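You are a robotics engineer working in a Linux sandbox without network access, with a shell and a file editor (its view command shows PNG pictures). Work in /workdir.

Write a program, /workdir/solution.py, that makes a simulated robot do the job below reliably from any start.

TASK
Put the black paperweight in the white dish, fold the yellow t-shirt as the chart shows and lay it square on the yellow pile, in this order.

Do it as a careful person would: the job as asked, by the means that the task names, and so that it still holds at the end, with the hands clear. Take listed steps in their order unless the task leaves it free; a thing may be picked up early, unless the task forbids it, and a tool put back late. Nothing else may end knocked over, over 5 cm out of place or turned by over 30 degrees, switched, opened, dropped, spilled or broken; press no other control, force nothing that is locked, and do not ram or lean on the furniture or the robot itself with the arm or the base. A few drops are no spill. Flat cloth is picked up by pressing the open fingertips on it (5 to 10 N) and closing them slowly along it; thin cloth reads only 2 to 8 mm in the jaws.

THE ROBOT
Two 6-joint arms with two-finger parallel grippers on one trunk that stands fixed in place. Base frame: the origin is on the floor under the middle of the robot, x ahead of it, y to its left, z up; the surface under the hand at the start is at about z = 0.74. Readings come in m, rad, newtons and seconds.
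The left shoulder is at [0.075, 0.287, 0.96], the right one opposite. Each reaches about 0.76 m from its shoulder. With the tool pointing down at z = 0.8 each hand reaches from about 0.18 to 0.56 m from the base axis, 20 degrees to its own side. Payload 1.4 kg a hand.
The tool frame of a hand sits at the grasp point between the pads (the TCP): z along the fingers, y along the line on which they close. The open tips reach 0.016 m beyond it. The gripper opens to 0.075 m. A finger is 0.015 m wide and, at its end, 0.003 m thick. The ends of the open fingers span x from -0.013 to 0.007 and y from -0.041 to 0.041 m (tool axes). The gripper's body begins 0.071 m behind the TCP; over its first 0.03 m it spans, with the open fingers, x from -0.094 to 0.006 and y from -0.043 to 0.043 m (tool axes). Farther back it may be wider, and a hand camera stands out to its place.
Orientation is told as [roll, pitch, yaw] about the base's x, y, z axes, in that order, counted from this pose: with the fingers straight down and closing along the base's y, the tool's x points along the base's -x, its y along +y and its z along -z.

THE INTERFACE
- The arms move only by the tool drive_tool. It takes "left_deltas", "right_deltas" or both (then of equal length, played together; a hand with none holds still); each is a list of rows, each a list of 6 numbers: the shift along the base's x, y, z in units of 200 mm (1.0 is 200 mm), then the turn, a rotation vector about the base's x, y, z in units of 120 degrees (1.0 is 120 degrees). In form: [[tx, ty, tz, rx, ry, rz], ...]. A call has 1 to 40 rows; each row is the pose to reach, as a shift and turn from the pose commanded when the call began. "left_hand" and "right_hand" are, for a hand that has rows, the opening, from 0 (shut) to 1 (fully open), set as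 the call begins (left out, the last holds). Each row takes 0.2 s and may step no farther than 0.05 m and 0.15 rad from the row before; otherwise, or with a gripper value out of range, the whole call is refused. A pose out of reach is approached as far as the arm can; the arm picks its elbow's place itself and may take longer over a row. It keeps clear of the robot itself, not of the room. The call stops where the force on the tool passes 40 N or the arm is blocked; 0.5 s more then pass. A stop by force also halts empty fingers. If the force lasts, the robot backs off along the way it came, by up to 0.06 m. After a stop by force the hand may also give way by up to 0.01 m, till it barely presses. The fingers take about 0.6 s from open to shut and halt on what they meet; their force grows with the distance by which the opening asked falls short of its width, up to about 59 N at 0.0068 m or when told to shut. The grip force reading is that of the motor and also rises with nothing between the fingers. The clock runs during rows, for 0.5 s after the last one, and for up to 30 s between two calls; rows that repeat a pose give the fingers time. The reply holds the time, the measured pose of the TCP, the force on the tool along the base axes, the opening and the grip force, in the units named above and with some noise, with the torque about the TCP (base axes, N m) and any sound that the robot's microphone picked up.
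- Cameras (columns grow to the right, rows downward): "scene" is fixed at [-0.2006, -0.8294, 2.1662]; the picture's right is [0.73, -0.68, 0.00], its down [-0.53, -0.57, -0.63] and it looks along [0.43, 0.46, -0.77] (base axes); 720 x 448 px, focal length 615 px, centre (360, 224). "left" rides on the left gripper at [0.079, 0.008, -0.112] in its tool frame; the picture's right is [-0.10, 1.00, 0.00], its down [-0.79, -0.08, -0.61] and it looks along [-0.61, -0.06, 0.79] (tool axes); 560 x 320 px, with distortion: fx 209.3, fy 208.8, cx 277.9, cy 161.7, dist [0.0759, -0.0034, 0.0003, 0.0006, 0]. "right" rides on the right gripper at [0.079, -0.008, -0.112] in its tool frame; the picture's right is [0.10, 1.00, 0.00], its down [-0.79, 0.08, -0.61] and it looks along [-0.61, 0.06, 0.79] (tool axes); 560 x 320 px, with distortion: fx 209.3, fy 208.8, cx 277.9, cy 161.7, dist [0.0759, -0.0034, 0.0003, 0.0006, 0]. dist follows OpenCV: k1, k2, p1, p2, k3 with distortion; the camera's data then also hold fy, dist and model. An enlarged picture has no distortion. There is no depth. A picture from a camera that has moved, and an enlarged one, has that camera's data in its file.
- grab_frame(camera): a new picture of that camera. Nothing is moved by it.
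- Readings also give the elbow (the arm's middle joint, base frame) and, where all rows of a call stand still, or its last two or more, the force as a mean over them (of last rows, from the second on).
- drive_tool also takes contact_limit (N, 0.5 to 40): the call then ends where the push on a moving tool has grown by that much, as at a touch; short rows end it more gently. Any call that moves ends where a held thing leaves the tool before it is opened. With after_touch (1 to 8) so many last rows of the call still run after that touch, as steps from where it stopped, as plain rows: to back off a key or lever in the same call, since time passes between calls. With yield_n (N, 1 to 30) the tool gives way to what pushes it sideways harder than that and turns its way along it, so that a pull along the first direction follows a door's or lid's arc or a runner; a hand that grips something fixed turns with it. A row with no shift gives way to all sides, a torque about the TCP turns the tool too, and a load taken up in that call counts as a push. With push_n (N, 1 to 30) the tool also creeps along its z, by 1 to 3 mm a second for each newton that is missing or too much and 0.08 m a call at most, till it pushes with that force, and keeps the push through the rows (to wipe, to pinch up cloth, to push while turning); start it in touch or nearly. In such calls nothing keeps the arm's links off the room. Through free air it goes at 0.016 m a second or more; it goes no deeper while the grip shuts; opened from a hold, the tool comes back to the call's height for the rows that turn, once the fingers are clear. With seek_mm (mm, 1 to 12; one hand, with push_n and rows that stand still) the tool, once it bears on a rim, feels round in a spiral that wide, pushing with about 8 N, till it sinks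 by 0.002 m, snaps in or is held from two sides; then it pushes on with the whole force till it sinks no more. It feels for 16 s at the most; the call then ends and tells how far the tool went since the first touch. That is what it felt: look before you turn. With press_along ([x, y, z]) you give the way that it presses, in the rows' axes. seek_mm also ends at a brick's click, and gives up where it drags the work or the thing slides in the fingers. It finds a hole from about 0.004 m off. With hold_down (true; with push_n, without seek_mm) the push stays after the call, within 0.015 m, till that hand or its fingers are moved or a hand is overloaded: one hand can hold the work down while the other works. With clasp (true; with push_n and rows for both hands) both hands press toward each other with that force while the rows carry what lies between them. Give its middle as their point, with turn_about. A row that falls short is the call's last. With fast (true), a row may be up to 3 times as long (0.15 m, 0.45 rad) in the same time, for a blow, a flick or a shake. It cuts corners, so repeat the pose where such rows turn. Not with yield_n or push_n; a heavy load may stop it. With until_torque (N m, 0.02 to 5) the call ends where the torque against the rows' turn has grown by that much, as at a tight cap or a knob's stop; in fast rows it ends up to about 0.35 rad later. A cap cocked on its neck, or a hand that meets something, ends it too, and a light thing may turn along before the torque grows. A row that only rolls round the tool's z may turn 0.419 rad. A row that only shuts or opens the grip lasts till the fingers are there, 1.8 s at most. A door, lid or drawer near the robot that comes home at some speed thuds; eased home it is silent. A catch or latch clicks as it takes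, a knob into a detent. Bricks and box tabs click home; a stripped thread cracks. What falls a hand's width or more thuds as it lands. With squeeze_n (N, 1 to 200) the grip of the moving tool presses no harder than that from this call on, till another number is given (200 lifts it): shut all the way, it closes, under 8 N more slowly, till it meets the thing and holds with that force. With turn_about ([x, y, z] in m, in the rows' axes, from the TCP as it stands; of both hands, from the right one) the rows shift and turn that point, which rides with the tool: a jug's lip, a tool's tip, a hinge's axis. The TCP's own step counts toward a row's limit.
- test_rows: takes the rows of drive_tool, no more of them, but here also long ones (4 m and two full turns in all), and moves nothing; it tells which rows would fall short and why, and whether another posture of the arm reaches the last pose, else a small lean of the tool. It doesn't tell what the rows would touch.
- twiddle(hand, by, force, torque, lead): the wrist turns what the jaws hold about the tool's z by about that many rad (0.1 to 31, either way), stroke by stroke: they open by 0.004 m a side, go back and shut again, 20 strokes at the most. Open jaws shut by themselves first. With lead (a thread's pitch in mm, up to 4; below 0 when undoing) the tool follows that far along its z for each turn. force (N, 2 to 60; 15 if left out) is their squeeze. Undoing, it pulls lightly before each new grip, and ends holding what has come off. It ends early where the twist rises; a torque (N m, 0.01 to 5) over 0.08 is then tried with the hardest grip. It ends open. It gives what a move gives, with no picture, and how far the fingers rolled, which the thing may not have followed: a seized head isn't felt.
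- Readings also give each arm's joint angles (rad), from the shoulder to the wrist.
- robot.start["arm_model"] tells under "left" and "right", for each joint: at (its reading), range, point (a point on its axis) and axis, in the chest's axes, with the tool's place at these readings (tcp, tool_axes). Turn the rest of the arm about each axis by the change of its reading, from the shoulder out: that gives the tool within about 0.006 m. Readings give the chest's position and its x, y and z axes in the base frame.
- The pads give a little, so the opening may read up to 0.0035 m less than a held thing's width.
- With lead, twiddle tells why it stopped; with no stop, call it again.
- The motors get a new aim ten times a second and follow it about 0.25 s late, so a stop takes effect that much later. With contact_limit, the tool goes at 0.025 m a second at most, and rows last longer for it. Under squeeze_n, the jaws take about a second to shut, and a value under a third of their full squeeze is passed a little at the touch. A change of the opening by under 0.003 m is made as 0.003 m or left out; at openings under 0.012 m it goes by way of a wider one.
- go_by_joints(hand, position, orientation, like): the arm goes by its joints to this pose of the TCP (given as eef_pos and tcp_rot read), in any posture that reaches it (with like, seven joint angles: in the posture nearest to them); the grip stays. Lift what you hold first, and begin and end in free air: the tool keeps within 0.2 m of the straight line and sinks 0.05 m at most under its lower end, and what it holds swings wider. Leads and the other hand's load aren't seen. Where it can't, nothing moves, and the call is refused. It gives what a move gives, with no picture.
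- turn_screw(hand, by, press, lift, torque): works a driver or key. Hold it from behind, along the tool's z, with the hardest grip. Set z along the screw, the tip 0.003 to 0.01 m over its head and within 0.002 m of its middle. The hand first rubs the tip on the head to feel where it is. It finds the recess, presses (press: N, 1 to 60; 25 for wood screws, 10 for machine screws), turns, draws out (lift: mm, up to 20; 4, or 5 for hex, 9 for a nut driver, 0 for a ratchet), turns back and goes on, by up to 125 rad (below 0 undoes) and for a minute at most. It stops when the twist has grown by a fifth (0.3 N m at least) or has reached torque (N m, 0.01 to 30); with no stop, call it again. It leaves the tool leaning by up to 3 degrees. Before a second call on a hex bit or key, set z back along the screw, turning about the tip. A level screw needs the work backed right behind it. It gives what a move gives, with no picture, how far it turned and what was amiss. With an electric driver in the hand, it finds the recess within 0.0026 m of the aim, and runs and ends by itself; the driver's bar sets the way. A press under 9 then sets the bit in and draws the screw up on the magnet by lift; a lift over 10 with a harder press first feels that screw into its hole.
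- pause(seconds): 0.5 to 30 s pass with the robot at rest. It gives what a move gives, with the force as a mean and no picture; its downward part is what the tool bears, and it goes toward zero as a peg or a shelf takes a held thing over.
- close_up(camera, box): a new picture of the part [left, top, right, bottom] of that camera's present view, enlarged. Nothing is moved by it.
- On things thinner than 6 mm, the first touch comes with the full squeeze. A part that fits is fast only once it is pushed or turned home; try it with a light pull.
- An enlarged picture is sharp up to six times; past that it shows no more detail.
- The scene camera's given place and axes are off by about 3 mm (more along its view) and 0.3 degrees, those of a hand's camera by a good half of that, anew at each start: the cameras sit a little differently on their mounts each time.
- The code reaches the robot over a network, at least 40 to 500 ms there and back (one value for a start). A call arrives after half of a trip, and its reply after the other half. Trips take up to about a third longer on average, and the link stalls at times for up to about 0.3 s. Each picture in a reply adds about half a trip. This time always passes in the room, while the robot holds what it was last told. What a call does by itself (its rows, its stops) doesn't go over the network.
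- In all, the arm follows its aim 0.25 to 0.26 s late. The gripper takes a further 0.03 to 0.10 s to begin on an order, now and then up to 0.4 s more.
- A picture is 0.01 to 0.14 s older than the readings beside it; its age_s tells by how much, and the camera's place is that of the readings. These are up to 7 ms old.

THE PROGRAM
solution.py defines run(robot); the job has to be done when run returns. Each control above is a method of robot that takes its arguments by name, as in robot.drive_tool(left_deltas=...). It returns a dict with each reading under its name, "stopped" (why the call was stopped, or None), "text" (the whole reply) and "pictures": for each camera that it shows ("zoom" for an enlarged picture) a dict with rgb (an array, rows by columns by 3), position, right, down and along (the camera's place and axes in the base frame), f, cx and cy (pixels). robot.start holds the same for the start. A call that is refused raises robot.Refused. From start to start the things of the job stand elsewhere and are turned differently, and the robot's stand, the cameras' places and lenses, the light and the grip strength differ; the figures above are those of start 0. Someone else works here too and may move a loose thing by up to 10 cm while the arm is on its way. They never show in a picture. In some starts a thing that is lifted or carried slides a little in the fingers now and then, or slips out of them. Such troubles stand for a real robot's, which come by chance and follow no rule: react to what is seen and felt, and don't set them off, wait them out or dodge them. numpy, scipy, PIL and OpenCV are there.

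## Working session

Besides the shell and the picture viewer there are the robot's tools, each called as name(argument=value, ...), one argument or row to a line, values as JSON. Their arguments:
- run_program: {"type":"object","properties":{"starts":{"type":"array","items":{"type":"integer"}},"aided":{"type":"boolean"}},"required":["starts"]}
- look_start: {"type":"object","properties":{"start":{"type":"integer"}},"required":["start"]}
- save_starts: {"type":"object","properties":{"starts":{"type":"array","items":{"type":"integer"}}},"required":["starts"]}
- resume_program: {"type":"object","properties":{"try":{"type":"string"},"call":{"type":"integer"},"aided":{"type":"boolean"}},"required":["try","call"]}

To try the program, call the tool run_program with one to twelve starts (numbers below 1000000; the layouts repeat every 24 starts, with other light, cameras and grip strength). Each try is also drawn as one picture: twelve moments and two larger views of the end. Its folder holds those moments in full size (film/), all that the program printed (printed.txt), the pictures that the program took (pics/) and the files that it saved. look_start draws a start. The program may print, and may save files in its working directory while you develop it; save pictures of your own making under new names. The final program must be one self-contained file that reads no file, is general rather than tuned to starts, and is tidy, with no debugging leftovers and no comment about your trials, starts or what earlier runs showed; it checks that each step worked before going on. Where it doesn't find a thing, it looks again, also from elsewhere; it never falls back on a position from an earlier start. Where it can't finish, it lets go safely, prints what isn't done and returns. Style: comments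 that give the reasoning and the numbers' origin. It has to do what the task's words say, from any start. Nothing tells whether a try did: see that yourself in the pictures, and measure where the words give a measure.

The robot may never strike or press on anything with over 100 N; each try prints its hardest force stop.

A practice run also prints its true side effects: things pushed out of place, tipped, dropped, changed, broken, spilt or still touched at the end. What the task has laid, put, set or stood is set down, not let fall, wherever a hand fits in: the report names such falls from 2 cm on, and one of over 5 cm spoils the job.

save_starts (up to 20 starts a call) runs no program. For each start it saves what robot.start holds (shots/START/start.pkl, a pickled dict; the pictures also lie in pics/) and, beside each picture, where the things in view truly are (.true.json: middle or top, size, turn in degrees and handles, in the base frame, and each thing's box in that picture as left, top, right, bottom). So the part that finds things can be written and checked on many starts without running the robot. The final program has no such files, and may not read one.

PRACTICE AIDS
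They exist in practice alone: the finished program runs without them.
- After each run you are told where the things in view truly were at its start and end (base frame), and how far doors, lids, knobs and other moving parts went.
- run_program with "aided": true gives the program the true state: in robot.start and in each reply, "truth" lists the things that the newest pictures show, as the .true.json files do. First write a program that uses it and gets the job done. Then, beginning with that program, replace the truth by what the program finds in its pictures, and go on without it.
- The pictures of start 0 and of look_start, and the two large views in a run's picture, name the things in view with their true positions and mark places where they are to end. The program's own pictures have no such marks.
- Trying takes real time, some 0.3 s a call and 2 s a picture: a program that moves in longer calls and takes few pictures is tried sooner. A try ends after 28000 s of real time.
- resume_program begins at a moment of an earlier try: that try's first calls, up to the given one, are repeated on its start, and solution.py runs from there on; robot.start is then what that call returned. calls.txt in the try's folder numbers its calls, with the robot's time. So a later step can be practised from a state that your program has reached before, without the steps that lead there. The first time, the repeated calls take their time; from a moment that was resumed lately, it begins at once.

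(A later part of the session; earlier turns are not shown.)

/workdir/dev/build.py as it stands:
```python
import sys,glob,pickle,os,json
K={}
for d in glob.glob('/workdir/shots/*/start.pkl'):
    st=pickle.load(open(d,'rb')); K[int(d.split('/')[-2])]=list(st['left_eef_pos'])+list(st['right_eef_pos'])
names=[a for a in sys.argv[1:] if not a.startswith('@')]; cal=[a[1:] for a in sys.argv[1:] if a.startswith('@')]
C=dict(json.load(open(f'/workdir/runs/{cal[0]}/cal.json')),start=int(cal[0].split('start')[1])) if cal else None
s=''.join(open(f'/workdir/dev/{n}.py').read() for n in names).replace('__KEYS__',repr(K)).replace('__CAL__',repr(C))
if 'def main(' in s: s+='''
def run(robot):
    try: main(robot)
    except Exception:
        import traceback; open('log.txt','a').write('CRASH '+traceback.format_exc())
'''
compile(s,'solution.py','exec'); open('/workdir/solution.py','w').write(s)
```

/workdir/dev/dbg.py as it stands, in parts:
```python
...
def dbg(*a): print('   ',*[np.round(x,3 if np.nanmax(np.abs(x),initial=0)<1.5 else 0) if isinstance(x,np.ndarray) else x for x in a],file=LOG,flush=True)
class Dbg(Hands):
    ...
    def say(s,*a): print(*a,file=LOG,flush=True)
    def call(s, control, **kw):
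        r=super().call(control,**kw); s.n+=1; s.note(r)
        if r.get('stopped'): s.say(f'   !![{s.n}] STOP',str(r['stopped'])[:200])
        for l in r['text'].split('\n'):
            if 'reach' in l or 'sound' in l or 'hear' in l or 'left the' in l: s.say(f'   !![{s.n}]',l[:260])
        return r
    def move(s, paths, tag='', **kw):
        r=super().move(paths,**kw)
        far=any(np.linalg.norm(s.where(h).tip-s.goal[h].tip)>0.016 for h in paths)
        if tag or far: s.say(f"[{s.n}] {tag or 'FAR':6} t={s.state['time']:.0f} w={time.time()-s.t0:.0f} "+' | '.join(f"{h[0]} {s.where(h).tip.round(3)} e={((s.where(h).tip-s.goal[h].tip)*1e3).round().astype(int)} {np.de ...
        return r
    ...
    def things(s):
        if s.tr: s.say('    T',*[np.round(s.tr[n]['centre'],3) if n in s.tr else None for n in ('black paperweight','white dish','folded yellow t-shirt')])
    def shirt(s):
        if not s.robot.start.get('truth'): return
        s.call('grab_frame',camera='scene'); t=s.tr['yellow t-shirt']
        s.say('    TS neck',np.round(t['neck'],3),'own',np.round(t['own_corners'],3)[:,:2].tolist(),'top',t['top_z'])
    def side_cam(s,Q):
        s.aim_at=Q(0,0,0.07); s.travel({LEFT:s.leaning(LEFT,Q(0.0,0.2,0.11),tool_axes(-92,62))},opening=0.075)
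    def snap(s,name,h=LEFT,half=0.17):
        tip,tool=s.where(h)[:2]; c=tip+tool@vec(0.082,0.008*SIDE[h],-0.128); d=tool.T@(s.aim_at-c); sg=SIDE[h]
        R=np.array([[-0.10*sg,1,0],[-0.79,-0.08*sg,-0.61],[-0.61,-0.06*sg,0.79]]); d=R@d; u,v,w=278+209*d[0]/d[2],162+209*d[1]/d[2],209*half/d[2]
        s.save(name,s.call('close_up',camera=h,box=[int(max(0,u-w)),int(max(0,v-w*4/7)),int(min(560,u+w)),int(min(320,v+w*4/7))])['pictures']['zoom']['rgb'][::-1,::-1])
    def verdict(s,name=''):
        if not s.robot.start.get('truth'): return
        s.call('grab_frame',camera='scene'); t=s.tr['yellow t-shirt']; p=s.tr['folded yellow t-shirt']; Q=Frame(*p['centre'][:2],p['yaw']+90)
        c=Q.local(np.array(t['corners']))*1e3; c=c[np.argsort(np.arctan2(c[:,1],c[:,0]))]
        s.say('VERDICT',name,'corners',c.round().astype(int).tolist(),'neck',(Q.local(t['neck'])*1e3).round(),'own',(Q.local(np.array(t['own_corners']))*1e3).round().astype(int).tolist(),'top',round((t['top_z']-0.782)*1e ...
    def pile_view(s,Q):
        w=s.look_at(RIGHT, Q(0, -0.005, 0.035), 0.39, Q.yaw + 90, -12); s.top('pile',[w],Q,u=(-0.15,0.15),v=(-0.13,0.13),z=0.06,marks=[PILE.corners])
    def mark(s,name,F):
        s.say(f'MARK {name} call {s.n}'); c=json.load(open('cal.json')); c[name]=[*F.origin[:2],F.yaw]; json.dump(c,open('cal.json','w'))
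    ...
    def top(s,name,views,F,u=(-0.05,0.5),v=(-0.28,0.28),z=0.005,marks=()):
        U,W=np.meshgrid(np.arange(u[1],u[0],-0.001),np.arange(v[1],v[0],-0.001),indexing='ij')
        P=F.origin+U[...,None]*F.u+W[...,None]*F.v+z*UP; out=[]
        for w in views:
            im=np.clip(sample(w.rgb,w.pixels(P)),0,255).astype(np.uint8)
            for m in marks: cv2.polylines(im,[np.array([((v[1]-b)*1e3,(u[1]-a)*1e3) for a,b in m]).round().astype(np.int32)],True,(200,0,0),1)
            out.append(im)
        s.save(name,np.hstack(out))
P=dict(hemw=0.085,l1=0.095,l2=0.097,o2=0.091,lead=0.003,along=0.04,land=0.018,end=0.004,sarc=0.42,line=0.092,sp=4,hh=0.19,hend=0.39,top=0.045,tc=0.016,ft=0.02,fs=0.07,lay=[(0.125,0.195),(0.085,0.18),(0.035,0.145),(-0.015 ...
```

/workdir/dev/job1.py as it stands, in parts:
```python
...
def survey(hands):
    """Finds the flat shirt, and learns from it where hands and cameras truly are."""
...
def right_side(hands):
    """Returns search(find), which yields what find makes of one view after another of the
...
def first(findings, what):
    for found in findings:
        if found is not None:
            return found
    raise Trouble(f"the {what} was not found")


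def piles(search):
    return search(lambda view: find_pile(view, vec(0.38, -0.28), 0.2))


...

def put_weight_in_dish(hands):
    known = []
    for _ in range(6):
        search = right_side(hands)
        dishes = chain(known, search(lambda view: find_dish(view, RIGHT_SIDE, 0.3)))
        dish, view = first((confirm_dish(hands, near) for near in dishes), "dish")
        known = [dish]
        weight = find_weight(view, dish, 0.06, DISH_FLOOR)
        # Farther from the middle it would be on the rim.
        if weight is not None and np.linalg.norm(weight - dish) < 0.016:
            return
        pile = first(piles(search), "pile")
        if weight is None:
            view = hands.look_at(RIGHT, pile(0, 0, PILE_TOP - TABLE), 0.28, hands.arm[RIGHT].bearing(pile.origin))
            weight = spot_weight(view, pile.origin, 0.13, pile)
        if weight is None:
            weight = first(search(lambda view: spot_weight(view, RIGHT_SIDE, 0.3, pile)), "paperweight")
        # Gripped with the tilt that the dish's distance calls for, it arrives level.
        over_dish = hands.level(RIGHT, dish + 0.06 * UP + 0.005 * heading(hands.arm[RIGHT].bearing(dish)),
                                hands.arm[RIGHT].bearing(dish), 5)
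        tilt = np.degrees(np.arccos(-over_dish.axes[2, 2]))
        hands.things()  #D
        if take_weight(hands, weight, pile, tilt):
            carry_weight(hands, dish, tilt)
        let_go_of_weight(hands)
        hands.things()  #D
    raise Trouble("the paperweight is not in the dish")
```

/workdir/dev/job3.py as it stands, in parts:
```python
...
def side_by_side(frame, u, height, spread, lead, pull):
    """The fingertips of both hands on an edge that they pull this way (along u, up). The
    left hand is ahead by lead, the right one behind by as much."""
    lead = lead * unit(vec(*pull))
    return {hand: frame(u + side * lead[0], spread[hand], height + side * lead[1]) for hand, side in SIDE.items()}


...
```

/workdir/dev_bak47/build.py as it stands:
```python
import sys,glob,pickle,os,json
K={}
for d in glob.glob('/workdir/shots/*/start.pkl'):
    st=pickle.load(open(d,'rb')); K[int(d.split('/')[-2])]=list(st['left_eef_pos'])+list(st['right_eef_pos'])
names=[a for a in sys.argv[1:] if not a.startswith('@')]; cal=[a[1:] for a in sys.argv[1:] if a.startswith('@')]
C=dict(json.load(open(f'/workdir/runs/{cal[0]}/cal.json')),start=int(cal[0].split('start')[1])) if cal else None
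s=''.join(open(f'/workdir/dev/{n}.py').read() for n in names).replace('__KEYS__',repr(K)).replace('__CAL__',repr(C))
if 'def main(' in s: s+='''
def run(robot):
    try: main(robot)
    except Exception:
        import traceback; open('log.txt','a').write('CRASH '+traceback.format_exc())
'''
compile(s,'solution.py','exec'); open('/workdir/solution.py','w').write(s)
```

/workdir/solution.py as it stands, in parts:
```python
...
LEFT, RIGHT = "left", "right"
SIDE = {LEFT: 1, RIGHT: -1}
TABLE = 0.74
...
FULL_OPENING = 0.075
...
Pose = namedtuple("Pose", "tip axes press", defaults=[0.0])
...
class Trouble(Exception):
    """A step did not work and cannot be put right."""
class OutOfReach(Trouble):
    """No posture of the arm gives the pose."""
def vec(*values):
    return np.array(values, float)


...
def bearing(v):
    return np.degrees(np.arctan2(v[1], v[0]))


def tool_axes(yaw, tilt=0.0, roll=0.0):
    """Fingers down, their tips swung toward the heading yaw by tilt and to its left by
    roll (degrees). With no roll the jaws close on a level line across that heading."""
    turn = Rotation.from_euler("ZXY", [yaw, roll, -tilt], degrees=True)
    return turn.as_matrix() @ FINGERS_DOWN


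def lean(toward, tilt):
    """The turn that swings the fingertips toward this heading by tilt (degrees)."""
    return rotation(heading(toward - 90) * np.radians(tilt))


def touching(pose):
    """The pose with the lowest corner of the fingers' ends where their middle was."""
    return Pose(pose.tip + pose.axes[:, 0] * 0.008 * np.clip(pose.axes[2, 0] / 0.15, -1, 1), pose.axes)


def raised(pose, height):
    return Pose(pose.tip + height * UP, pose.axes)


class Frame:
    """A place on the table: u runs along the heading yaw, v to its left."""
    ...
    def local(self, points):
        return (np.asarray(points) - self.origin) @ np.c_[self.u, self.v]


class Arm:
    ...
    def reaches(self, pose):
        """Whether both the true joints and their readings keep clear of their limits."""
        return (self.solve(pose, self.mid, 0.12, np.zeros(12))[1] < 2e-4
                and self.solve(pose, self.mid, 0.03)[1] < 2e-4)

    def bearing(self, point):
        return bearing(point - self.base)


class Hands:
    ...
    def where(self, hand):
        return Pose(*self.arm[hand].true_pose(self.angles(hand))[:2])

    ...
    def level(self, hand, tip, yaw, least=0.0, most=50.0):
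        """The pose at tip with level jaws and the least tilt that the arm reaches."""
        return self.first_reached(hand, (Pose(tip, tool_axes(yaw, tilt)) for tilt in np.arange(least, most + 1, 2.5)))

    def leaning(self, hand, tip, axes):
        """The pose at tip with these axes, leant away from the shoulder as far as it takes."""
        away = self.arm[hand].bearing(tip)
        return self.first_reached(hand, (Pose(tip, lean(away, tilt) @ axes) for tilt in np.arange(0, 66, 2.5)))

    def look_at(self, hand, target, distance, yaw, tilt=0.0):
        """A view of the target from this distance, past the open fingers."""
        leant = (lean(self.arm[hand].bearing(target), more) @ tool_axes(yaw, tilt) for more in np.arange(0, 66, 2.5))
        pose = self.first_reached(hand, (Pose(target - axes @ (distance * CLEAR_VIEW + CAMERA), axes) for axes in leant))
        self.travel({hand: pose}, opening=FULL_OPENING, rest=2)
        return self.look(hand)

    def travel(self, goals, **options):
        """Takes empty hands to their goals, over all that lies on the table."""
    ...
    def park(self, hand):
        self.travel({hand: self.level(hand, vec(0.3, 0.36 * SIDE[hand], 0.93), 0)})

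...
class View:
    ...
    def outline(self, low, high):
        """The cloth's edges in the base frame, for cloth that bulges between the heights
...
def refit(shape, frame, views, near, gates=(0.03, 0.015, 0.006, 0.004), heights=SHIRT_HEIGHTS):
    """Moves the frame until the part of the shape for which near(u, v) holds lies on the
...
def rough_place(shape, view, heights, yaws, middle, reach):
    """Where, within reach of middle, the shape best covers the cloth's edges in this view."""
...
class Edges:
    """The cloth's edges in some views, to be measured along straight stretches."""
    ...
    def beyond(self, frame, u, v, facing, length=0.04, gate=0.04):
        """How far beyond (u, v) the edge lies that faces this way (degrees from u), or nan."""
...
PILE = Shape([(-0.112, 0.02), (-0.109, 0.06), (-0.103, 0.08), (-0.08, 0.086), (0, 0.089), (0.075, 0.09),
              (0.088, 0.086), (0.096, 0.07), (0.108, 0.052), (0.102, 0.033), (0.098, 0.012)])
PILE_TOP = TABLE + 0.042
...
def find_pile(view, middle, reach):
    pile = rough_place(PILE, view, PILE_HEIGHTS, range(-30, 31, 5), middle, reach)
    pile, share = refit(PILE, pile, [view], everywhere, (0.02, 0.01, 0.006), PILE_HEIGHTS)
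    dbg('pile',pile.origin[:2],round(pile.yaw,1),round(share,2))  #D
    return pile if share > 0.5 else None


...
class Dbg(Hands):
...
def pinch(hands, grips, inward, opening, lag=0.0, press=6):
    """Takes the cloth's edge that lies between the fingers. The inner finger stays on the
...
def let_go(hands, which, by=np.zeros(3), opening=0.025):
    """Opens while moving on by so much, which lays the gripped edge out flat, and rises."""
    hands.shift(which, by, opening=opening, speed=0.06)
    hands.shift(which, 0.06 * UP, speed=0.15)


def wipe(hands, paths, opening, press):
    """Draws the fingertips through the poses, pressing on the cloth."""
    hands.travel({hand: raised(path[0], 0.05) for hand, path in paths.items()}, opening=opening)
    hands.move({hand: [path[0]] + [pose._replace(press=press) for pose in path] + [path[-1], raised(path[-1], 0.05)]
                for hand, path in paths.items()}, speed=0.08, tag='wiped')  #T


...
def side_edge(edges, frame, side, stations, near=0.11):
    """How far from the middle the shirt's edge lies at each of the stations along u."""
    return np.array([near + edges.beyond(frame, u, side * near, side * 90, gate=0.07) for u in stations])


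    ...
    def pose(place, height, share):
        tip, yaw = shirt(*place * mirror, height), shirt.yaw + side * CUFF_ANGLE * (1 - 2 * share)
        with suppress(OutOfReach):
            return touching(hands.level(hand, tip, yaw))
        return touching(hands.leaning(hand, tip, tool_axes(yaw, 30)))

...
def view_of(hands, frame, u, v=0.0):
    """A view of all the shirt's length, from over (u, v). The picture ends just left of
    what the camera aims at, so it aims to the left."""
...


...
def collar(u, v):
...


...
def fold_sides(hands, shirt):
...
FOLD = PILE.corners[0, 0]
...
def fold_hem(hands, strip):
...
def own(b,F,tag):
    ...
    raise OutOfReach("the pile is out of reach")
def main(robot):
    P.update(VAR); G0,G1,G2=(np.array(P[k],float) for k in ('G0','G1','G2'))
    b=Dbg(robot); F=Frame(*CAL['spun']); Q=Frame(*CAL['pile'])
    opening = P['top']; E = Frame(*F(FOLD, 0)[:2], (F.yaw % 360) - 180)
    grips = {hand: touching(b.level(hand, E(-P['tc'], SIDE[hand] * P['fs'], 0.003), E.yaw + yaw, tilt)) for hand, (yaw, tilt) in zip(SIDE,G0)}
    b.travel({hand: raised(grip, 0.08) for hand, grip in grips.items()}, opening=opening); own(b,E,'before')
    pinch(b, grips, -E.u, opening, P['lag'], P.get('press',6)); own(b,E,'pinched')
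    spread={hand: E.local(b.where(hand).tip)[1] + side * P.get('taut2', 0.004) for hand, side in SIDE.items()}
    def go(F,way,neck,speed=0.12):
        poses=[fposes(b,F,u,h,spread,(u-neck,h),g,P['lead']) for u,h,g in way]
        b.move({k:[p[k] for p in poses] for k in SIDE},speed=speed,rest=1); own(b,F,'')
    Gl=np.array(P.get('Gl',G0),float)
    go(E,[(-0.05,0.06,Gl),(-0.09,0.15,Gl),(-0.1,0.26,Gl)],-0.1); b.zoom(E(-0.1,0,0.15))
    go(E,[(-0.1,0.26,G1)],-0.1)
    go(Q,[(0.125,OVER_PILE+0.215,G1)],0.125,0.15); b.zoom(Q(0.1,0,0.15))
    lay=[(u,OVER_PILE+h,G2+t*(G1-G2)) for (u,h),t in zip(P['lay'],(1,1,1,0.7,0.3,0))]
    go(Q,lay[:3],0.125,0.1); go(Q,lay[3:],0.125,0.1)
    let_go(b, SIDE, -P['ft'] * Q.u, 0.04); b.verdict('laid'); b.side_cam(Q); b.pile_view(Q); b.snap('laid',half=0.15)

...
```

View /tmp/sheet.png

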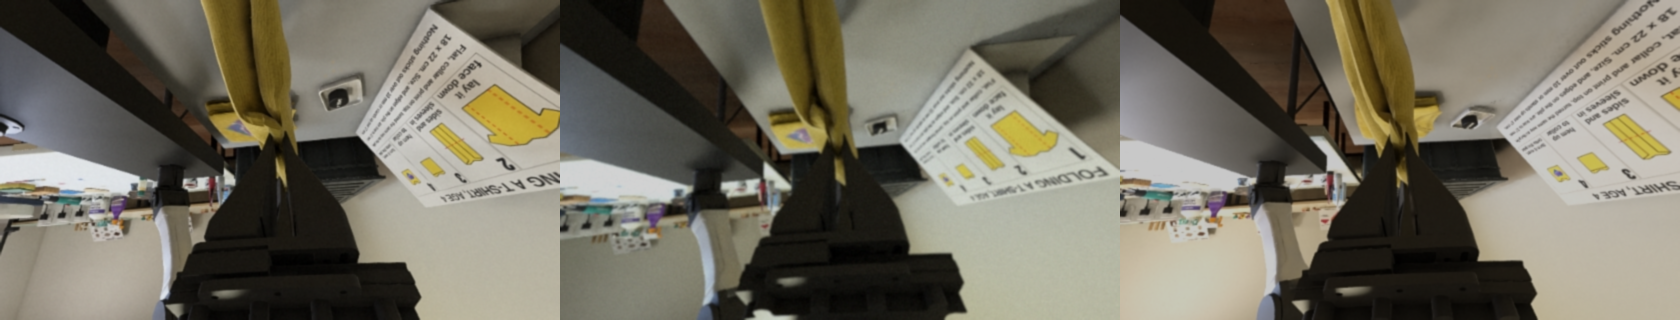

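```bash
cd /workdir; cat > dev/job4.py <<'E'


# ---------------------------------------------------------------------------- over, onto the pile

PACKAGE_HEIGHTS = TABLE + 0.008, TABLE + 0.016
OVER_PILE = PILE_TOP - TABLE


def locate_package(hands, package):
    """The frame of the shirt with its hem up, which has the outline of those on the pile."""
    stations = np.arange(-0.08, 0.08, 0.04)
    for v in 0, -0.03, 0.03:
        view = view_of(hands, package, 0, v)
        seen = rough_place(PILE, view, PACKAGE_HEIGHTS, package.yaw + np.arange(-35, 36, 5), package.origin, 0.1)
        seen, share = refit(PILE, seen, [view], everywhere, (0.02, 0.012, 0.008), PACKAGE_HEIGHTS)
        # The fit clings to one side of a shirt that is wider or narrower than the outline.
        edges = Edges([view], PACKAGE_HEIGHTS)
        fold = edges.beyond(seen, FOLD, 0, 180, length=0.12, gate=0.025)
        left, right = (side_edge(edges, seen, side, stations) for side in (1, -1))
        both = np.isfinite(left + right)
        dbg('package',(left*1e3).round(),(right*1e3).round(),'fold',(np.array([edges.beyond(seen,FOLD,w,180,gate=0.025) for w in (-0.055,0,0.055)])*1e3).round(),round(share,2),round(seen.yaw,1)); hands.top('pk',[view],seen,u=(-0.15,0.15),v=(-0.13,0.13),z=0.012,marks=[PILE.corners])  #D
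        if share > 0.45 and np.isfinite(fold) and both.sum() > 2:
            slope, middle = np.polyfit(stations[both], (left - right)[both] / 2, 1)
            return Frame(*seen(-fold, middle)[:2], seen.yaw + np.degrees(slope))
    raise Trouble("the shirt was not found with its hem folded up")


def view_of_pile(hands, pile):
    return hands.look_at(RIGHT, pile(0, -0.02, 0.035), 0.39, pile.yaw + 90, -12)


def locate_pile(hands, near):
    """The pile, from straight above. If it is not near there any more, it is sought."""
    for pile in chain([near], piles(right_side(hands))):
        for _ in range(3):
            pile, before = find_pile(view_of_pile(hands, pile), pile.origin, 0.13), pile
            if pile is None:
                break
            if np.linalg.norm(pile.origin - before.origin) < 0.02:
                return pile
    raise Trouble("the pile was not found")


def turn_left_to_make(package, pile):
    """How far the shirt has to be turned clockwise to lie the other way than the pile."""
    return (package.yaw - pile.yaw - 90) % 360 - 90


def spin(hands, package, pile):
    """Turns the folded shirt half round on the table, under the left hand's open fingertips.
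    Tipped over from there toward the robot, it lies the same way as the pile."""
    end = vec(0.39, max(0.05, pile.origin[1] + 0.27), TABLE + 0.005)
    for _ in range(3):
        start, turn = package(0, 0, 0.005), turn_left_to_make(package, pile)
        # The cloth lags the fingers by about 7 degrees.
        turn += 7 * np.sign(turn)
        middle = (hands.arm[LEFT].bearing(start) + hands.arm[LEFT].bearing(end)) / 2
        path = [hands.leaning(LEFT, start + min(1, 2 * share) * (end - start), tool_axes(middle + (0.5 - share) * turn))
                for share in np.linspace(0, 1, 7)]
        wipe(hands, {LEFT: path}, FULL_OPENING, 3)
        package = locate_package(hands, Frame(*end[:2], pile.yaw + 180))
        if abs(turn_left_to_make(package, pile)) < 12 and np.linalg.norm(package.origin - end) < 0.03:
            return package
    raise Trouble("the folded shirt could not be turned round")


# Heading and tilt of each hand on the fold. The left one has far to reach to the pile.
FOLD_GRIP = {LEFT: (-90, 35), RIGHT: (72, 18)}


def near_stand(x):
    """The lean (degrees) that keeps a wrist ahead of the robot's stand with the tips at x."""
    return np.clip((0.235 - x) * 400, 0, 15)


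def fold_poses(hands, frame, u, height, spread, pull, toe):
    """Both hands on the fold, which they pull this way (along u, up), with their tips
    swung inward by toe (degrees). The left hand's slanting fingers hold more of the
    cloth's length free, so it leads. To reach farther both lean about the fold itself:
    any other turn would twist the cloth."""
    tips = side_by_side(frame, u, height, spread, P['lead'], pull)
    for more in np.arange(-near_stand(tips[LEFT][0]), 76, 2.5):
        poses = {hand: Pose(tips[hand], lean(frame.yaw, more) @ lean(frame.yaw - SIDE[hand] * 90, toe)
                            @ tool_axes(frame.yaw + yaw, tilt)) for hand, (yaw, tilt) in FOLD_GRIP.items()}
        if all(hands.arm[hand].reaches(pose) for hand, pose in poses.items()):
            return poses
    raise OutOfReach("the pile is out of reach")


def take_fold(hands, package):
    """Pinches the fold with both hands. Returns a frame on it that points away from the collar."""
    opening = P['top']
    for _ in range(3):
        edge = Frame(*package(FOLD, 0)[:2], (package.yaw % 360) - 180)
        grips = {hand: touching(hands.level(hand, edge(-P['tc'], SIDE[hand] * P['fs'], 0.003), edge.yaw + yaw, tilt))
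                 for hand, (yaw, tilt) in FOLD_GRIP.items()}
        hands.travel({hand: raised(grip, 0.08) for hand, grip in grips.items()}, opening=opening)
        if pinch(hands, grips, -edge.u, opening, lag=0.012):
            return edge
        let_go(hands, SIDE, 0.02 * edge.u, opening)
        hands.park(RIGHT)
        package = locate_package(hands, package)
    raise Trouble("the fold could not be pinched")


def turn_onto_pile(hands, package, pile):
    """Lifts the shirt by its fold, and lays it on the pile from the collar on."""
    edge = take_fold(hands, package)
    spread = {hand: edge.local(hands.where(hand).tip)[1] + side * 0.004 for hand, side in SIDE.items()}

    def carry(frame, waypoints, neck, speed):
        poses = [fold_poses(hands, frame, u, height, spread, (u - neck, height), toe * P['toe']) for u, height, toe in waypoints]
        hands.move({hand: [pose[hand] for pose in poses] for hand in SIDE}, speed=speed, rest=1, tag='carry')  #T
        hands.own(frame)  #D

    # Hanging, the folded sides flare out toward their free ends. Fingers that point
    # farther inward hold them together.
    hang = OVER_PILE + 0.215
    carry(edge, [(-0.05, 0.06, 0.5), (-0.09, 0.15, 1), (-0.1, hang, 1)], -0.1, 0.12)
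    carry(pile, [(0.125, hang, 1)], 0.125, 0.15)
    carry(pile, [(u, OVER_PILE + height, toe) for (u, height), toe in zip(P['lay'], (1, 1, 1, 0.7, 0.3, 0))], 0.125, 0.1)
    let_go(hands, SIDE, -P['ft'] * pile.u, 0.04)


def overhang(view, pile):
    """How far the cloth stands out beyond the pile's outline at its sides and ends."""
    edges = Edges([view], (PILE_TOP, PILE_TOP + 0.012))
    stations = np.arange(-0.08, 0.081, 0.02)
    sides = [side_edge(edges, pile, side, stations) for side in (1, -1)]
    ends = [[edges.beyond(pile, u, v, facing) for v in (-0.06, 0, 0.06)] for u, facing in ((FOLD, 180), (0.1, 0))]
    dbg('over L',(sides[0]*1e3).round(),'R',(sides[1]*1e3).round(),(np.array(ends)*1e3).round().ravel())  #D
E
python3 - <<'E'
def sub(f,a,b):
    s=open(f).read(); assert s.count(a)==1,(f,a,s.count(a)); open(f,'w').write(s.replace(a,b))
d='/workdir/dev/dbg.py'
s=open(d).read(); s=s[:s.index("P=dict(")]
s+="P=dict(hemw=0.080,line=0.097,usual=0.02,most=0.036,hop=0.022,lead=0.004,toe=10,along=0.04,land=0.018,end=0.006,hh=0.19,hend=0.39,top=0.045,tc=0.016,ft=0.02,fs=0.07,lay=[(0.125,0.195),(0.085,0.18),(0.035,0.145),(-0.015,0.10),(-0.055,0.055),(-0.088,0.028)])\n"
s=s.replace("    def pile_view(s,Q):\n        w=s.look_at(RIGHT, Q(0, -0.005, 0.035), 0.39, Q.yaw + 90, -12); s.top(","""    def own(b,F,tag=''):
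        if not b.robot.start.get('truth'): return
        b.call('grab_frame',camera='scene'); t=b.tr['yellow t-shirt']; o=np.array(t['own_corners'][:2]+[t['neck']])
        c=(b.where(LEFT).tip+b.where(RIGHT).tip)/2; L=np.c_[F.local(o)-F.local(c),o[:,2]-TABLE]; k=(F.local(np.array(t['corners']))-F.local(c))[:,1]
        b.say('OWN',tag,round((c[2]-TABLE)*1e3),(L*1e3).round().astype(int).tolist(),'v',round(k.max()*1e3),round(k.min()*1e3))
    def pile_view(s,Q):
        w=view_of_pile(s,Q); overhang(w,Q); s.top(""")
open(d,'w').write(s)
j='/workdir/dev/job1.py'
sub(j,'''def put_weight_in_dish(hands):
    known = []''','''def put_weight_in_dish(hands):
    """Returns the pile, which is looked for on the way."""
    known = []''')
sub(j,'''        # Farther from the middle it would be on the rim.
        if weight is not None and np.linalg.norm(weight - dish) < 0.016:
            return
        pile = first(piles(search), "pile")
''','''        pile = first(piles(search), "pile")
        # Farther from the middle it would be on the rim.
        if weight is not None and np.linalg.norm(weight - dish) < 0.016:
            return pile
''')
open('/workdir/dev/e31.py','w').write('''
def main(robot):
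    b=Dbg(robot); S=survey(b); b.park(LEFT); Q=put_weight_in_dish(b); b.things(); b.park(RIGHT); b.mark('pile',Q); b.mark('shirt',S)
    S=fold_sides(b,S); b.mark('sides',S)
    S=fold_hem(b,S); b.shirt(); b.park(RIGHT); F=locate_package(b,S); b.mark('pack',F)
    F=spin(b,F,Q); b.park(LEFT); Q=locate_pile(b,Q); b.mark('pile',Q); b.mark('spun',F)
    turn_onto_pile(b,F,Q); b.verdict('laid'); b.side_cam(Q); b.pile_view(Q); b.mark('laid',Q); b.snap('laid',half=0.15)
''')
E
grep -n "known, search" -B3 -A8 dev/job1.py | head -30; python3 dev/build.py core see dbg job1 job2 job3 job4 e31; python3 -m pyflakes solution.py 2>/dev/null | head
```

```text
145-    known = []
146-    for _ in range(6):
147-        search = right_side(hands)
148:        dishes = chain(known, search(lambda view: find_dish(view, RIGHT_SIDE, 0.3)))
149-        dish, view = first((confirm_dish(hands, near) for near in dishes), "dish")
150-        known = [dish]
151-        weight = find_weight(view, dish, 0.06, DISH_FLOOR)
152-        pile = first(piles(search), "pile")
153-        # Farther from the middle it would be on the rim.
154-        if weight is not None and np.linalg.norm(weight - dish) < 0.016:
155-            return pile
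156-        if weight is None:
```

run_program(
  starts=[0,1,2,3,4,5,6,7,8,9,10,11],
  aided=true,
)

```text
start 0: the program ran to its end; ended at 266 s after 134 calls; force stops 0; side effects: none; picture: runs/049_start0/film.png
truly, at the start (base frame, m): black paperweight middle [0.394, -0.251, 0.794], turned -94.0 degrees; tee dish top [0.63, -0.291, 0.744], turned -110.0 degrees; yellow t-shirt middle [0.498, 0.137, 0.742], its own corners (two of the hem, then the upper outer ends) [[0.277, -0.042, 0.742], [0.257, 0.29, 0.742], [0.598, 0.396, 0.743], [0.627, -0.108, 0.743]], the middle of its top edge [0.701, 0.149, 0.742], 100% lying open; folded yellow t-shirt middle [0.411, -0.255, 0.771], turned -92.0 degrees; folded yellow t-shirt middle [0.41, -0.254, 0.75], turned -95.0 degrees; white dish middle [0.63, -0.291, 0.748], turned -110.0 degrees
truly, at the end (base frame, m): black paperweight middle [0.623, -0.293, 0.756], turned -101.0 degrees; tee dish top [0.63, -0.291, 0.744], turned -110.0 degrees; yellow t-shirt middle [0.396, -0.248, 0.796], its own corners (two of the hem, then the upper outer ends) [[0.484, -0.211, 0.783], [0.483, -0.315, 0.788], [0.446, -0.194, 0.799], [0.438, -0.279, 0.795]], the middle of its top edge [0.509, -0.249, 0.783], 26% lying open; folded yellow t-shirt middle [0.411, -0.255, 0.771], turned -92.0 degrees; folded yellow t-shirt middle [0.409, -0.254, 0.75], turned -95.0 degrees; white dish middle [0.63, -0.291, 0.748], turned -110.0 degrees; folding chart middle [0.834, -0.152, 0.873], turned -90.0 degrees

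start 1: the program ran to its end; ended at 258 s after 138 calls; force stops 0; side effects: none; picture: runs/049_start1/film.png
truly, at the start (base frame, m): black paperweight middle [0.3, -0.251, 0.794], turned -91.0 degrees; tee dish top [0.535, -0.192, 0.744], turned -72.0 degrees; yellow t-shirt middle [0.426, 0.14, 0.742], its own corners (two of the hem, then the upper outer ends) [[0.195, -0.027, 0.742], [0.195, 0.306, 0.742], [0.541, 0.392, 0.743], [0.541, -0.113, 0.743]], the middle of its top edge [0.629, 0.14, 0.742], 100% lying open; folded yellow t-shirt middle [0.318, -0.255, 0.771], turned -90.0 degrees; folded yellow t-shirt middle [0.316, -0.252, 0.75], turned -92.0 degrees; white dish middle [0.535, -0.192, 0.748], turned -72.0 degrees
truly, at the end (base frame, m): black paperweight middle [0.529, -0.194, 0.756], turned -89.0 degrees; tee dish top [0.535, -0.192, 0.744], turned -72.0 degrees; yellow t-shirt middle [0.305, -0.253, 0.795], its own corners (two of the hem, then the upper outer ends) [[0.368, -0.199, 0.787], [0.392, -0.307, 0.787], [0.36, -0.203, 0.8], [0.34, -0.303, 0.798]], the middle of its top edge [0.423, -0.252, 0.783], 28% lying open; folded yellow t-shirt middle [0.318, -0.255, 0.771], turned -90.0 degrees; folded yellow t-shirt middle [0.316, -0.252, 0.75], turned -92.0 degrees; white dish middle [0.535, -0.192, 0.748], turned -72.0 degrees; folding chart middle [0.723, -0.218, 0.873], turned -89.0 degrees

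start 2: the program ran to its end; ended at 272 s after 144 calls; force stops 0; side effects: none; picture: runs/049_start2/film.png
truly, at the start (base frame, m): black paperweight middle [0.296, -0.272, 0.794], turned -87.0 degrees; tee dish top [0.536, -0.19, 0.744], turned -103.0 degrees; yellow t-shirt middle [0.41, 0.156, 0.742], its own corners (two of the hem, then the upper outer ends) [[0.175, -0.005, 0.742], [0.183, 0.328, 0.742], [0.531, 0.405, 0.743], [0.519, -0.099, 0.743]], the middle of its top edge [0.613, 0.151, 0.742], 100% lying open; folded yellow t-shirt middle [0.314, -0.274, 0.771], turned -86.0 degrees; tote lid middle [0.445, -0.725, 0.886], turned 180.0 degrees; folded yellow t-shirt middle [0.315, -0.269, 0.75], turned -89.0 degrees; storage tote middle [0.445, -0.725, 0.737], turned 180.0 degrees; white dish middle [0.536, -0.19, 0.748], turned -103.0 degrees
truly, at the end (base frame, m): black paperweight middle [0.531, -0.19, 0.756], turned -81.0 degrees; tee dish top [0.536, -0.19, 0.744], turned -103.0 degrees; yellow t-shirt middle [0.303, -0.284, 0.795], its own corners (two of the hem, then the upper outer ends) [[0.363, -0.221, 0.783], [0.392, -0.359, 0.787], [0.361, -0.25, 0.787], [0.368, -0.324, 0.8]], the middle of its top edge [0.423, -0.298, 0.783], 29% lying open; folded yellow t-shirt middle [0.314, -0.274, 0.771], turned -86.0 degrees; folded yellow t-shirt middle [0.315, -0.269, 0.75], turned -89.0 degrees; white dish middle [0.536, -0.19, 0.748], turned -103.0 degrees; folding chart middle [0.718, -0.233, 0.873], turned -87.0 degrees
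solution.py:996: RuntimeWarning: invalid value encountered in arccos
  dbg('along',round(along,3),'tilt',np.degrees(np.arccos(-pose.axes[2,2])).round())  #D

start 3: the program ran to its end; ended at 276 s after 136 calls; force stops 0; side effects: none; picture: runs/049_start3/film.png
truly, at the start (base frame, m): black paperweight middle [0.343, -0.277, 0.794], turned -95.0 degrees; tee dish top [0.623, -0.18, 0.744], turned -86.0 degrees; yellow t-shirt middle [0.441, 0.171, 0.742], its own corners (two of the hem, then the upper outer ends) [[0.206, 0.01, 0.742], [0.214, 0.342, 0.742], [0.562, 0.42, 0.743], [0.55, -0.084, 0.743]], the middle of its top edge [0.644, 0.166, 0.742], 100% lying open; folded yellow t-shirt middle [0.36, -0.282, 0.771], turned -94.0 degrees; folded yellow t-shirt middle [0.359, -0.282, 0.75], turned -96.0 degrees; white dish middle [0.623, -0.18, 0.748], turned -86.0 degrees; folding chart middle [0.8, -0.22, 0.873], turned -90.0 degrees
truly, at the end (base frame, m): black paperweight middle [0.625, -0.18, 0.756], turned -87.0 degrees; tee dish top [0.624, -0.179, 0.744], turned -86.0 degrees; yellow t-shirt middle [0.351, -0.281, 0.794], its own corners (two of the hem, then the upper outer ends) [[0.439, -0.216, 0.791], [0.426, -0.344, 0.789], [0.406, -0.221, 0.796], [0.403, -0.346, 0.807]], the middle of its top edge [0.467, -0.305, 0.783], 28% lying open; folded yellow t-shirt middle [0.36, -0.282, 0.771], turned -94.0 degrees; folded yellow t-shirt middle [0.359, -0.282, 0.75], turned -96.0 degrees; white dish middle [0.624, -0.179, 0.748], turned -86.0 degrees; folding chart middle [0.8, -0.22, 0.873], turned -90.0 degrees

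start 4: the program ran to its end; ended at 241 s after 122 calls; force stops 2, the hardest at 40 N; side effects: none; picture: runs/049_start4/film.png
truly, at the start (base frame, m): black paperweight middle [0.335, -0.295, 0.794], turned -90.0 degrees; tee dish top [0.564, -0.333, 0.744], turned -71.0 degrees; yellow t-shirt middle [0.447, 0.089, 0.742], its own corners (two of the hem, then the upper outer ends) [[0.217, -0.08, 0.742], [0.214, 0.253, 0.742], [0.56, 0.342, 0.743], [0.564, -0.163, 0.743]], the middle of its top edge [0.65, 0.091, 0.742], 100% lying open; folded yellow t-shirt middle [0.353, -0.298, 0.771], turned -89.0 degrees; folded yellow t-shirt middle [0.352, -0.295, 0.75], turned -91.0 degrees; white dish middle [0.564, -0.333, 0.748], turned -71.0 degrees; folding chart middle [0.762, -0.267, 0.873], turned -91.0 degrees
truly, at the end (base frame, m): black paperweight middle [0.559, -0.332, 0.756], turned -93.0 degrees; tee dish top [0.564, -0.333, 0.744], turned -71.0 degrees; yellow t-shirt middle [0.466, 0.071, 0.748], its own corners (two of the hem, then the upper outer ends) [[0.245, 0.019, 0.751], [0.253, 0.14, 0.753], [0.586, 0.013, 0.754], [0.589, 0.068, 0.753]], the middle of its top edge [0.663, 0.063, 0.742], 47% lying open; folded yellow t-shirt middle [0.353, -0.298, 0.771], turned -89.0 degrees; folded yellow t-shirt middle [0.352, -0.295, 0.75], turned -91.0 degrees; white dish middle [0.564, -0.333, 0.748], turned -71.0 degrees; cup divider middle [0.309, 0.53, 0.778], turned -90.0 degrees; cup divider middle [0.349, 0.53, 0.778], turned -90.0 degrees; divider block middle [0.35, 0.53, 0.75], turned -90.0 degrees

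start 5: the program ran to its end; ended at 243 s after 134 calls; force stops 0; side effects: none; picture: runs/049_start5/film.png
truly, at the start (base frame, m): black paperweight middle [0.389, -0.257, 0.794], turned -89.0 degrees; tee dish top [0.652, -0.187, 0.744], turned -100.0 degrees; yellow t-shirt middle [0.512, 0.146, 0.742], its own corners (two of the hem, then the upper outer ends) [[0.28, -0.02, 0.742], [0.281, 0.313, 0.742], [0.628, 0.398, 0.743], [0.626, -0.107, 0.743]], the middle of its top edge [0.715, 0.145, 0.742], 100% lying open; folded yellow t-shirt middle [0.407, -0.259, 0.771], turned -88.0 degrees; folded yellow t-shirt middle [0.405, -0.255, 0.75], turned -90.0 degrees
truly, at the end (base frame, m): black paperweight middle [0.65, -0.188, 0.756], turned -87.0 degrees; tee dish top [0.652, -0.187, 0.744], turned -100.0 degrees; yellow t-shirt middle [0.398, -0.257, 0.793], its own corners (two of the hem, then the upper outer ends) [[0.471, -0.146, 0.783], [0.476, -0.304, 0.788], [0.47, -0.234, 0.788], [0.457, -0.278, 0.794]], the middle of its top edge [0.52, -0.239, 0.782], 31% lying open; folded yellow t-shirt middle [0.406, -0.259, 0.771], turned -88.0 degrees; folded yellow t-shirt middle [0.405, -0.255, 0.75], turned -90.0 degrees; white dish middle [0.652, -0.187, 0.748], turned -100.0 degrees

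start 6: the program ran to its end; ended at 279 s after 134 calls; force stops 0; side effects: none; picture: runs/049_start6/film.png
truly, at the start (base frame, m): black paperweight middle [0.339, -0.265, 0.794], turned -93.0 degrees; tee dish top [0.595, -0.228, 0.744], turned -75.0 degrees; yellow t-shirt middle [0.451, 0.155, 0.742], its own corners (two of the hem, then the upper outer ends) [[0.226, -0.019, 0.742], [0.214, 0.313, 0.742], [0.557, 0.411, 0.743], [0.575, -0.093, 0.743]], the middle of its top edge [0.654, 0.162, 0.742], 100% lying open; folded yellow t-shirt middle [0.357, -0.269, 0.771], turned -92.0 degrees; folded yellow t-shirt middle [0.355, -0.268, 0.75], turned -94.0 degrees; white dish middle [0.595, -0.228, 0.748], turned -75.0 degrees
truly, at the end (base frame, m): black paperweight middle [0.591, -0.23, 0.756], turned -92.0 degrees; tee dish top [0.595, -0.228, 0.744], turned -75.0 degrees; yellow t-shirt middle [0.346, -0.264, 0.794], its own corners (two of the hem, then the upper outer ends) [[0.438, -0.158, 0.775], [0.418, -0.309, 0.794], [0.4, -0.22, 0.787], [0.395, -0.308, 0.809]], the middle of its top edge [0.463, -0.269, 0.783], 29% lying open; folded yellow t-shirt middle [0.357, -0.269, 0.771], turned -92.0 degrees; folded yellow t-shirt middle [0.355, -0.268, 0.75], turned -94.0 degrees; white dish middle [0.595, -0.228, 0.748], turned -75.0 degrees; folding chart middle [0.795, -0.184, 0.873], turned -89.0 degrees

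start 7: the program ran to its end; ended at 297 s after 147 calls; force stops 1, the hardest at 40 N; side effects: none; picture: runs/049_start7/film.png
truly, at the start (base frame, m): black paperweight middle [0.301, -0.292, 0.794], turned -91.0 degrees; tee dish top [0.532, -0.391, 0.744], turned -77.0 degrees; yellow t-shirt middle [0.406, 0.029, 0.742], its own corners (two of the hem, then the upper outer ends) [[0.179, -0.143, 0.742], [0.17, 0.189, 0.742], [0.514, 0.284, 0.743], [0.527, -0.22, 0.743]], the middle of its top edge [0.609, 0.034, 0.742], 100% lying open; folded yellow t-shirt middle [0.319, -0.296, 0.771], turned -90.0 degrees; folded yellow t-shirt middle [0.317, -0.293, 0.75], turned -93.0 degrees; white dish middle [0.532, -0.391, 0.748], turned -77.0 degrees
truly, at the end (base frame, m): black paperweight middle [0.521, -0.389, 0.756], turned -115.0 degrees; tee dish top [0.532, -0.391, 0.744], turned -77.0 degrees; yellow t-shirt middle [0.31, -0.297, 0.796], its own corners (two of the hem, then the upper outer ends) [[0.373, -0.233, 0.788], [0.397, -0.363, 0.784], [0.409, -0.312, 0.787], [0.342, -0.332, 0.801]], the middle of its top edge [0.42, -0.28, 0.783], 29% lying open; folded yellow t-shirt middle [0.319, -0.296, 0.771], turned -90.0 degrees; folded yellow t-shirt middle [0.317, -0.293, 0.75], turned -93.0 degrees; white dish middle [0.532, -0.391, 0.748], turned -77.0 degrees

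start 8: the program ran to its end; ended at 269 s after 134 calls; force stops 0; side effects: none; picture: runs/049_start8/film.png
truly, at the start (base frame, m): black paperweight middle [0.397, -0.286, 0.794], turned -86.0 degrees; tee dish top [0.638, -0.271, 0.744], turned -68.0 degrees; yellow t-shirt middle [0.498, 0.121, 0.742], its own corners (two of the hem, then the upper outer ends) [[0.262, -0.039, 0.742], [0.271, 0.294, 0.742], [0.62, 0.37, 0.743], [0.606, -0.135, 0.743]], the middle of its top edge [0.701, 0.115, 0.742], 100% lying open; folded yellow t-shirt middle [0.415, -0.287, 0.771], turned -84.0 degrees; folded yellow t-shirt middle [0.416, -0.281, 0.75], turned -87.0 degrees; white dish middle [0.638, -0.271, 0.748], turned -68.0 degrees
truly, at the end (base frame, m): black paperweight middle [0.633, -0.273, 0.756], turned -85.0 degrees; tee dish top [0.638, -0.271, 0.744], turned -68.0 degrees; yellow t-shirt middle [0.409, -0.283, 0.795], its own corners (two of the hem, then the upper outer ends) [[0.478, -0.219, 0.784], [0.5, -0.315, 0.79], [0.472, -0.235, 0.79], [0.458, -0.34, 0.803]], the middle of its top edge [0.523, -0.264, 0.783], 28% lying open; folded yellow t-shirt middle [0.415, -0.287, 0.771], turned -84.0 degrees; folded yellow t-shirt middle [0.416, -0.281, 0.75], turned -87.0 degrees; white dish middle [0.638, -0.271, 0.748], turned -68.0 degrees; folding chart middle [0.835, -0.183, 0.873], turned -90.0 degrees

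start 9: the program ran to its end; ended at 204 s after 124 calls; force stops 0; side effects: none; picture: runs/049_start9/film.png
truly, at the start (base frame, m): black paperweight middle [0.338, -0.316, 0.794], turned -94.0 degrees; tee dish top [0.555, -0.308, 0.744], turned -91.0 degrees; yellow t-shirt middle [0.476, 0.14, 0.742], its own corners (two of the hem, then the upper outer ends) [[0.245, -0.027, 0.742], [0.245, 0.306, 0.742], [0.591, 0.392, 0.743], [0.591, -0.113, 0.743]], the middle of its top edge [0.679, 0.14, 0.742], 100% lying open; folded yellow t-shirt middle [0.355, -0.321, 0.771], turned -93.0 degrees; folded yellow t-shirt middle [0.354, -0.32, 0.75], turned -95.0 degrees; white dish middle [0.555, -0.308, 0.748], turned -91.0 degrees
truly, at the end (base frame, m): black paperweight middle [0.549, -0.311, 0.756], turned -93.0 degrees; tee dish top [0.555, -0.308, 0.744], turned -91.0 degrees; yellow t-shirt middle [0.48, 0.136, 0.748], its own corners (two of the hem, then the upper outer ends) [[0.267, 0.083, 0.747], [0.266, 0.186, 0.746], [0.6, 0.068, 0.754], [0.594, 0.17, 0.758]], the middle of its top edge [0.675, 0.129, 0.742], 47% lying open; folded yellow t-shirt middle [0.355, -0.321, 0.771], turned -93.0 degrees; folded yellow t-shirt middle [0.354, -0.32, 0.75], turned -95.0 degrees; white dish middle [0.555, -0.308, 0.748], turned -91.0 degrees; tote lid middle [0.495, -0.725, 0.886], turned 180.0 degrees

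start 10: the program ran to its end; ended at 267 s after 138 calls; force stops 0; side effects: none; picture: runs/049_start10/film.png
truly, at the start (base frame, m): black paperweight middle [0.354, -0.293, 0.794], turned -90.0 degrees; tee dish top [0.611, -0.333, 0.744], turned -77.0 degrees; yellow t-shirt middle [0.445, 0.088, 0.742], its own corners (two of the hem, then the upper outer ends) [[0.221, -0.088, 0.742], [0.207, 0.245, 0.742], [0.549, 0.345, 0.743], [0.57, -0.159, 0.743]], the middle of its top edge [0.648, 0.097, 0.742], 100% lying open; folded yellow t-shirt middle [0.372, -0.295, 0.771], turned -88.0 degrees; folded yellow t-shirt middle [0.37, -0.292, 0.75], turned -91.0 degrees; white dish middle [0.611, -0.333, 0.748], turned -77.0 degrees; folding chart middle [0.782, -0.25, 0.873], turned -89.0 degrees
truly, at the end (base frame, m): black paperweight middle [0.6, -0.333, 0.756], turned -95.0 degrees; tee dish top [0.611, -0.333, 0.744], turned -77.0 degrees; yellow t-shirt middle [0.368, -0.291, 0.796], its own corners (two of the hem, then the upper outer ends) [[0.451, -0.233, 0.792], [0.436, -0.353, 0.786], [0.414, -0.244, 0.795], [0.433, -0.3, 0.791]], the middle of its top edge [0.478, -0.285, 0.783], 28% lying open; folded yellow t-shirt middle [0.372, -0.295, 0.771], turned -88.0 degrees; folded yellow t-shirt middle [0.37, -0.292, 0.75], turned -91.0 degrees; white dish middle [0.611, -0.333, 0.748], turned -77.0 degrees; folding chart middle [0.782, -0.25, 0.873], turned -89.0 degrees

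start 11: the program ran to its end; ended at 301 s after 138 calls; force stops 0; side effects: none; picture: runs/049_start11/film.png
truly, at the start (base frame, m): black paperweight middle [0.298, -0.295, 0.794], turned -91.0 degrees; tee dish top [0.537, -0.248, 0.744], turned -86.0 degrees; yellow t-shirt middle [0.426, 0.14, 0.742], its own corners (two of the hem, then the upper outer ends) [[0.195, -0.027, 0.742], [0.195, 0.306, 0.742], [0.541, 0.392, 0.743], [0.541, -0.113, 0.743]], the middle of its top edge [0.629, 0.14, 0.742], 100% lying open; folded yellow t-shirt middle [0.316, -0.298, 0.771], turned -90.0 degrees; folded yellow t-shirt middle [0.314, -0.296, 0.75], turned -92.0 degrees; white dish middle [0.537, -0.248, 0.748], turned -86.0 degrees; folding chart middle [0.744, -0.171, 0.873], turned -90.0 degrees
truly, at the end (base frame, m): black paperweight middle [0.53, -0.249, 0.756], turned -87.0 degrees; tee dish top [0.537, -0.248, 0.744], turned -86.0 degrees; yellow t-shirt middle [0.302, -0.294, 0.797], its own corners (two of the hem, then the upper outer ends) [[0.372, -0.232, 0.788], [0.38, -0.342, 0.793], [0.346, -0.249, 0.801], [0.364, -0.305, 0.8]], the middle of its top edge [0.416, -0.28, 0.783], 27% lying open; folded yellow t-shirt middle [0.316, -0.298, 0.771], turned -90.0 degrees; folded yellow t-shirt middle [0.314, -0.296, 0.75], turned -92.0 degrees; white dish middle [0.537, -0.248, 0.748], turned -86.0 degrees; folding chart middle [0.744, -0.171, 0.873], turned -90.0 degrees
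```

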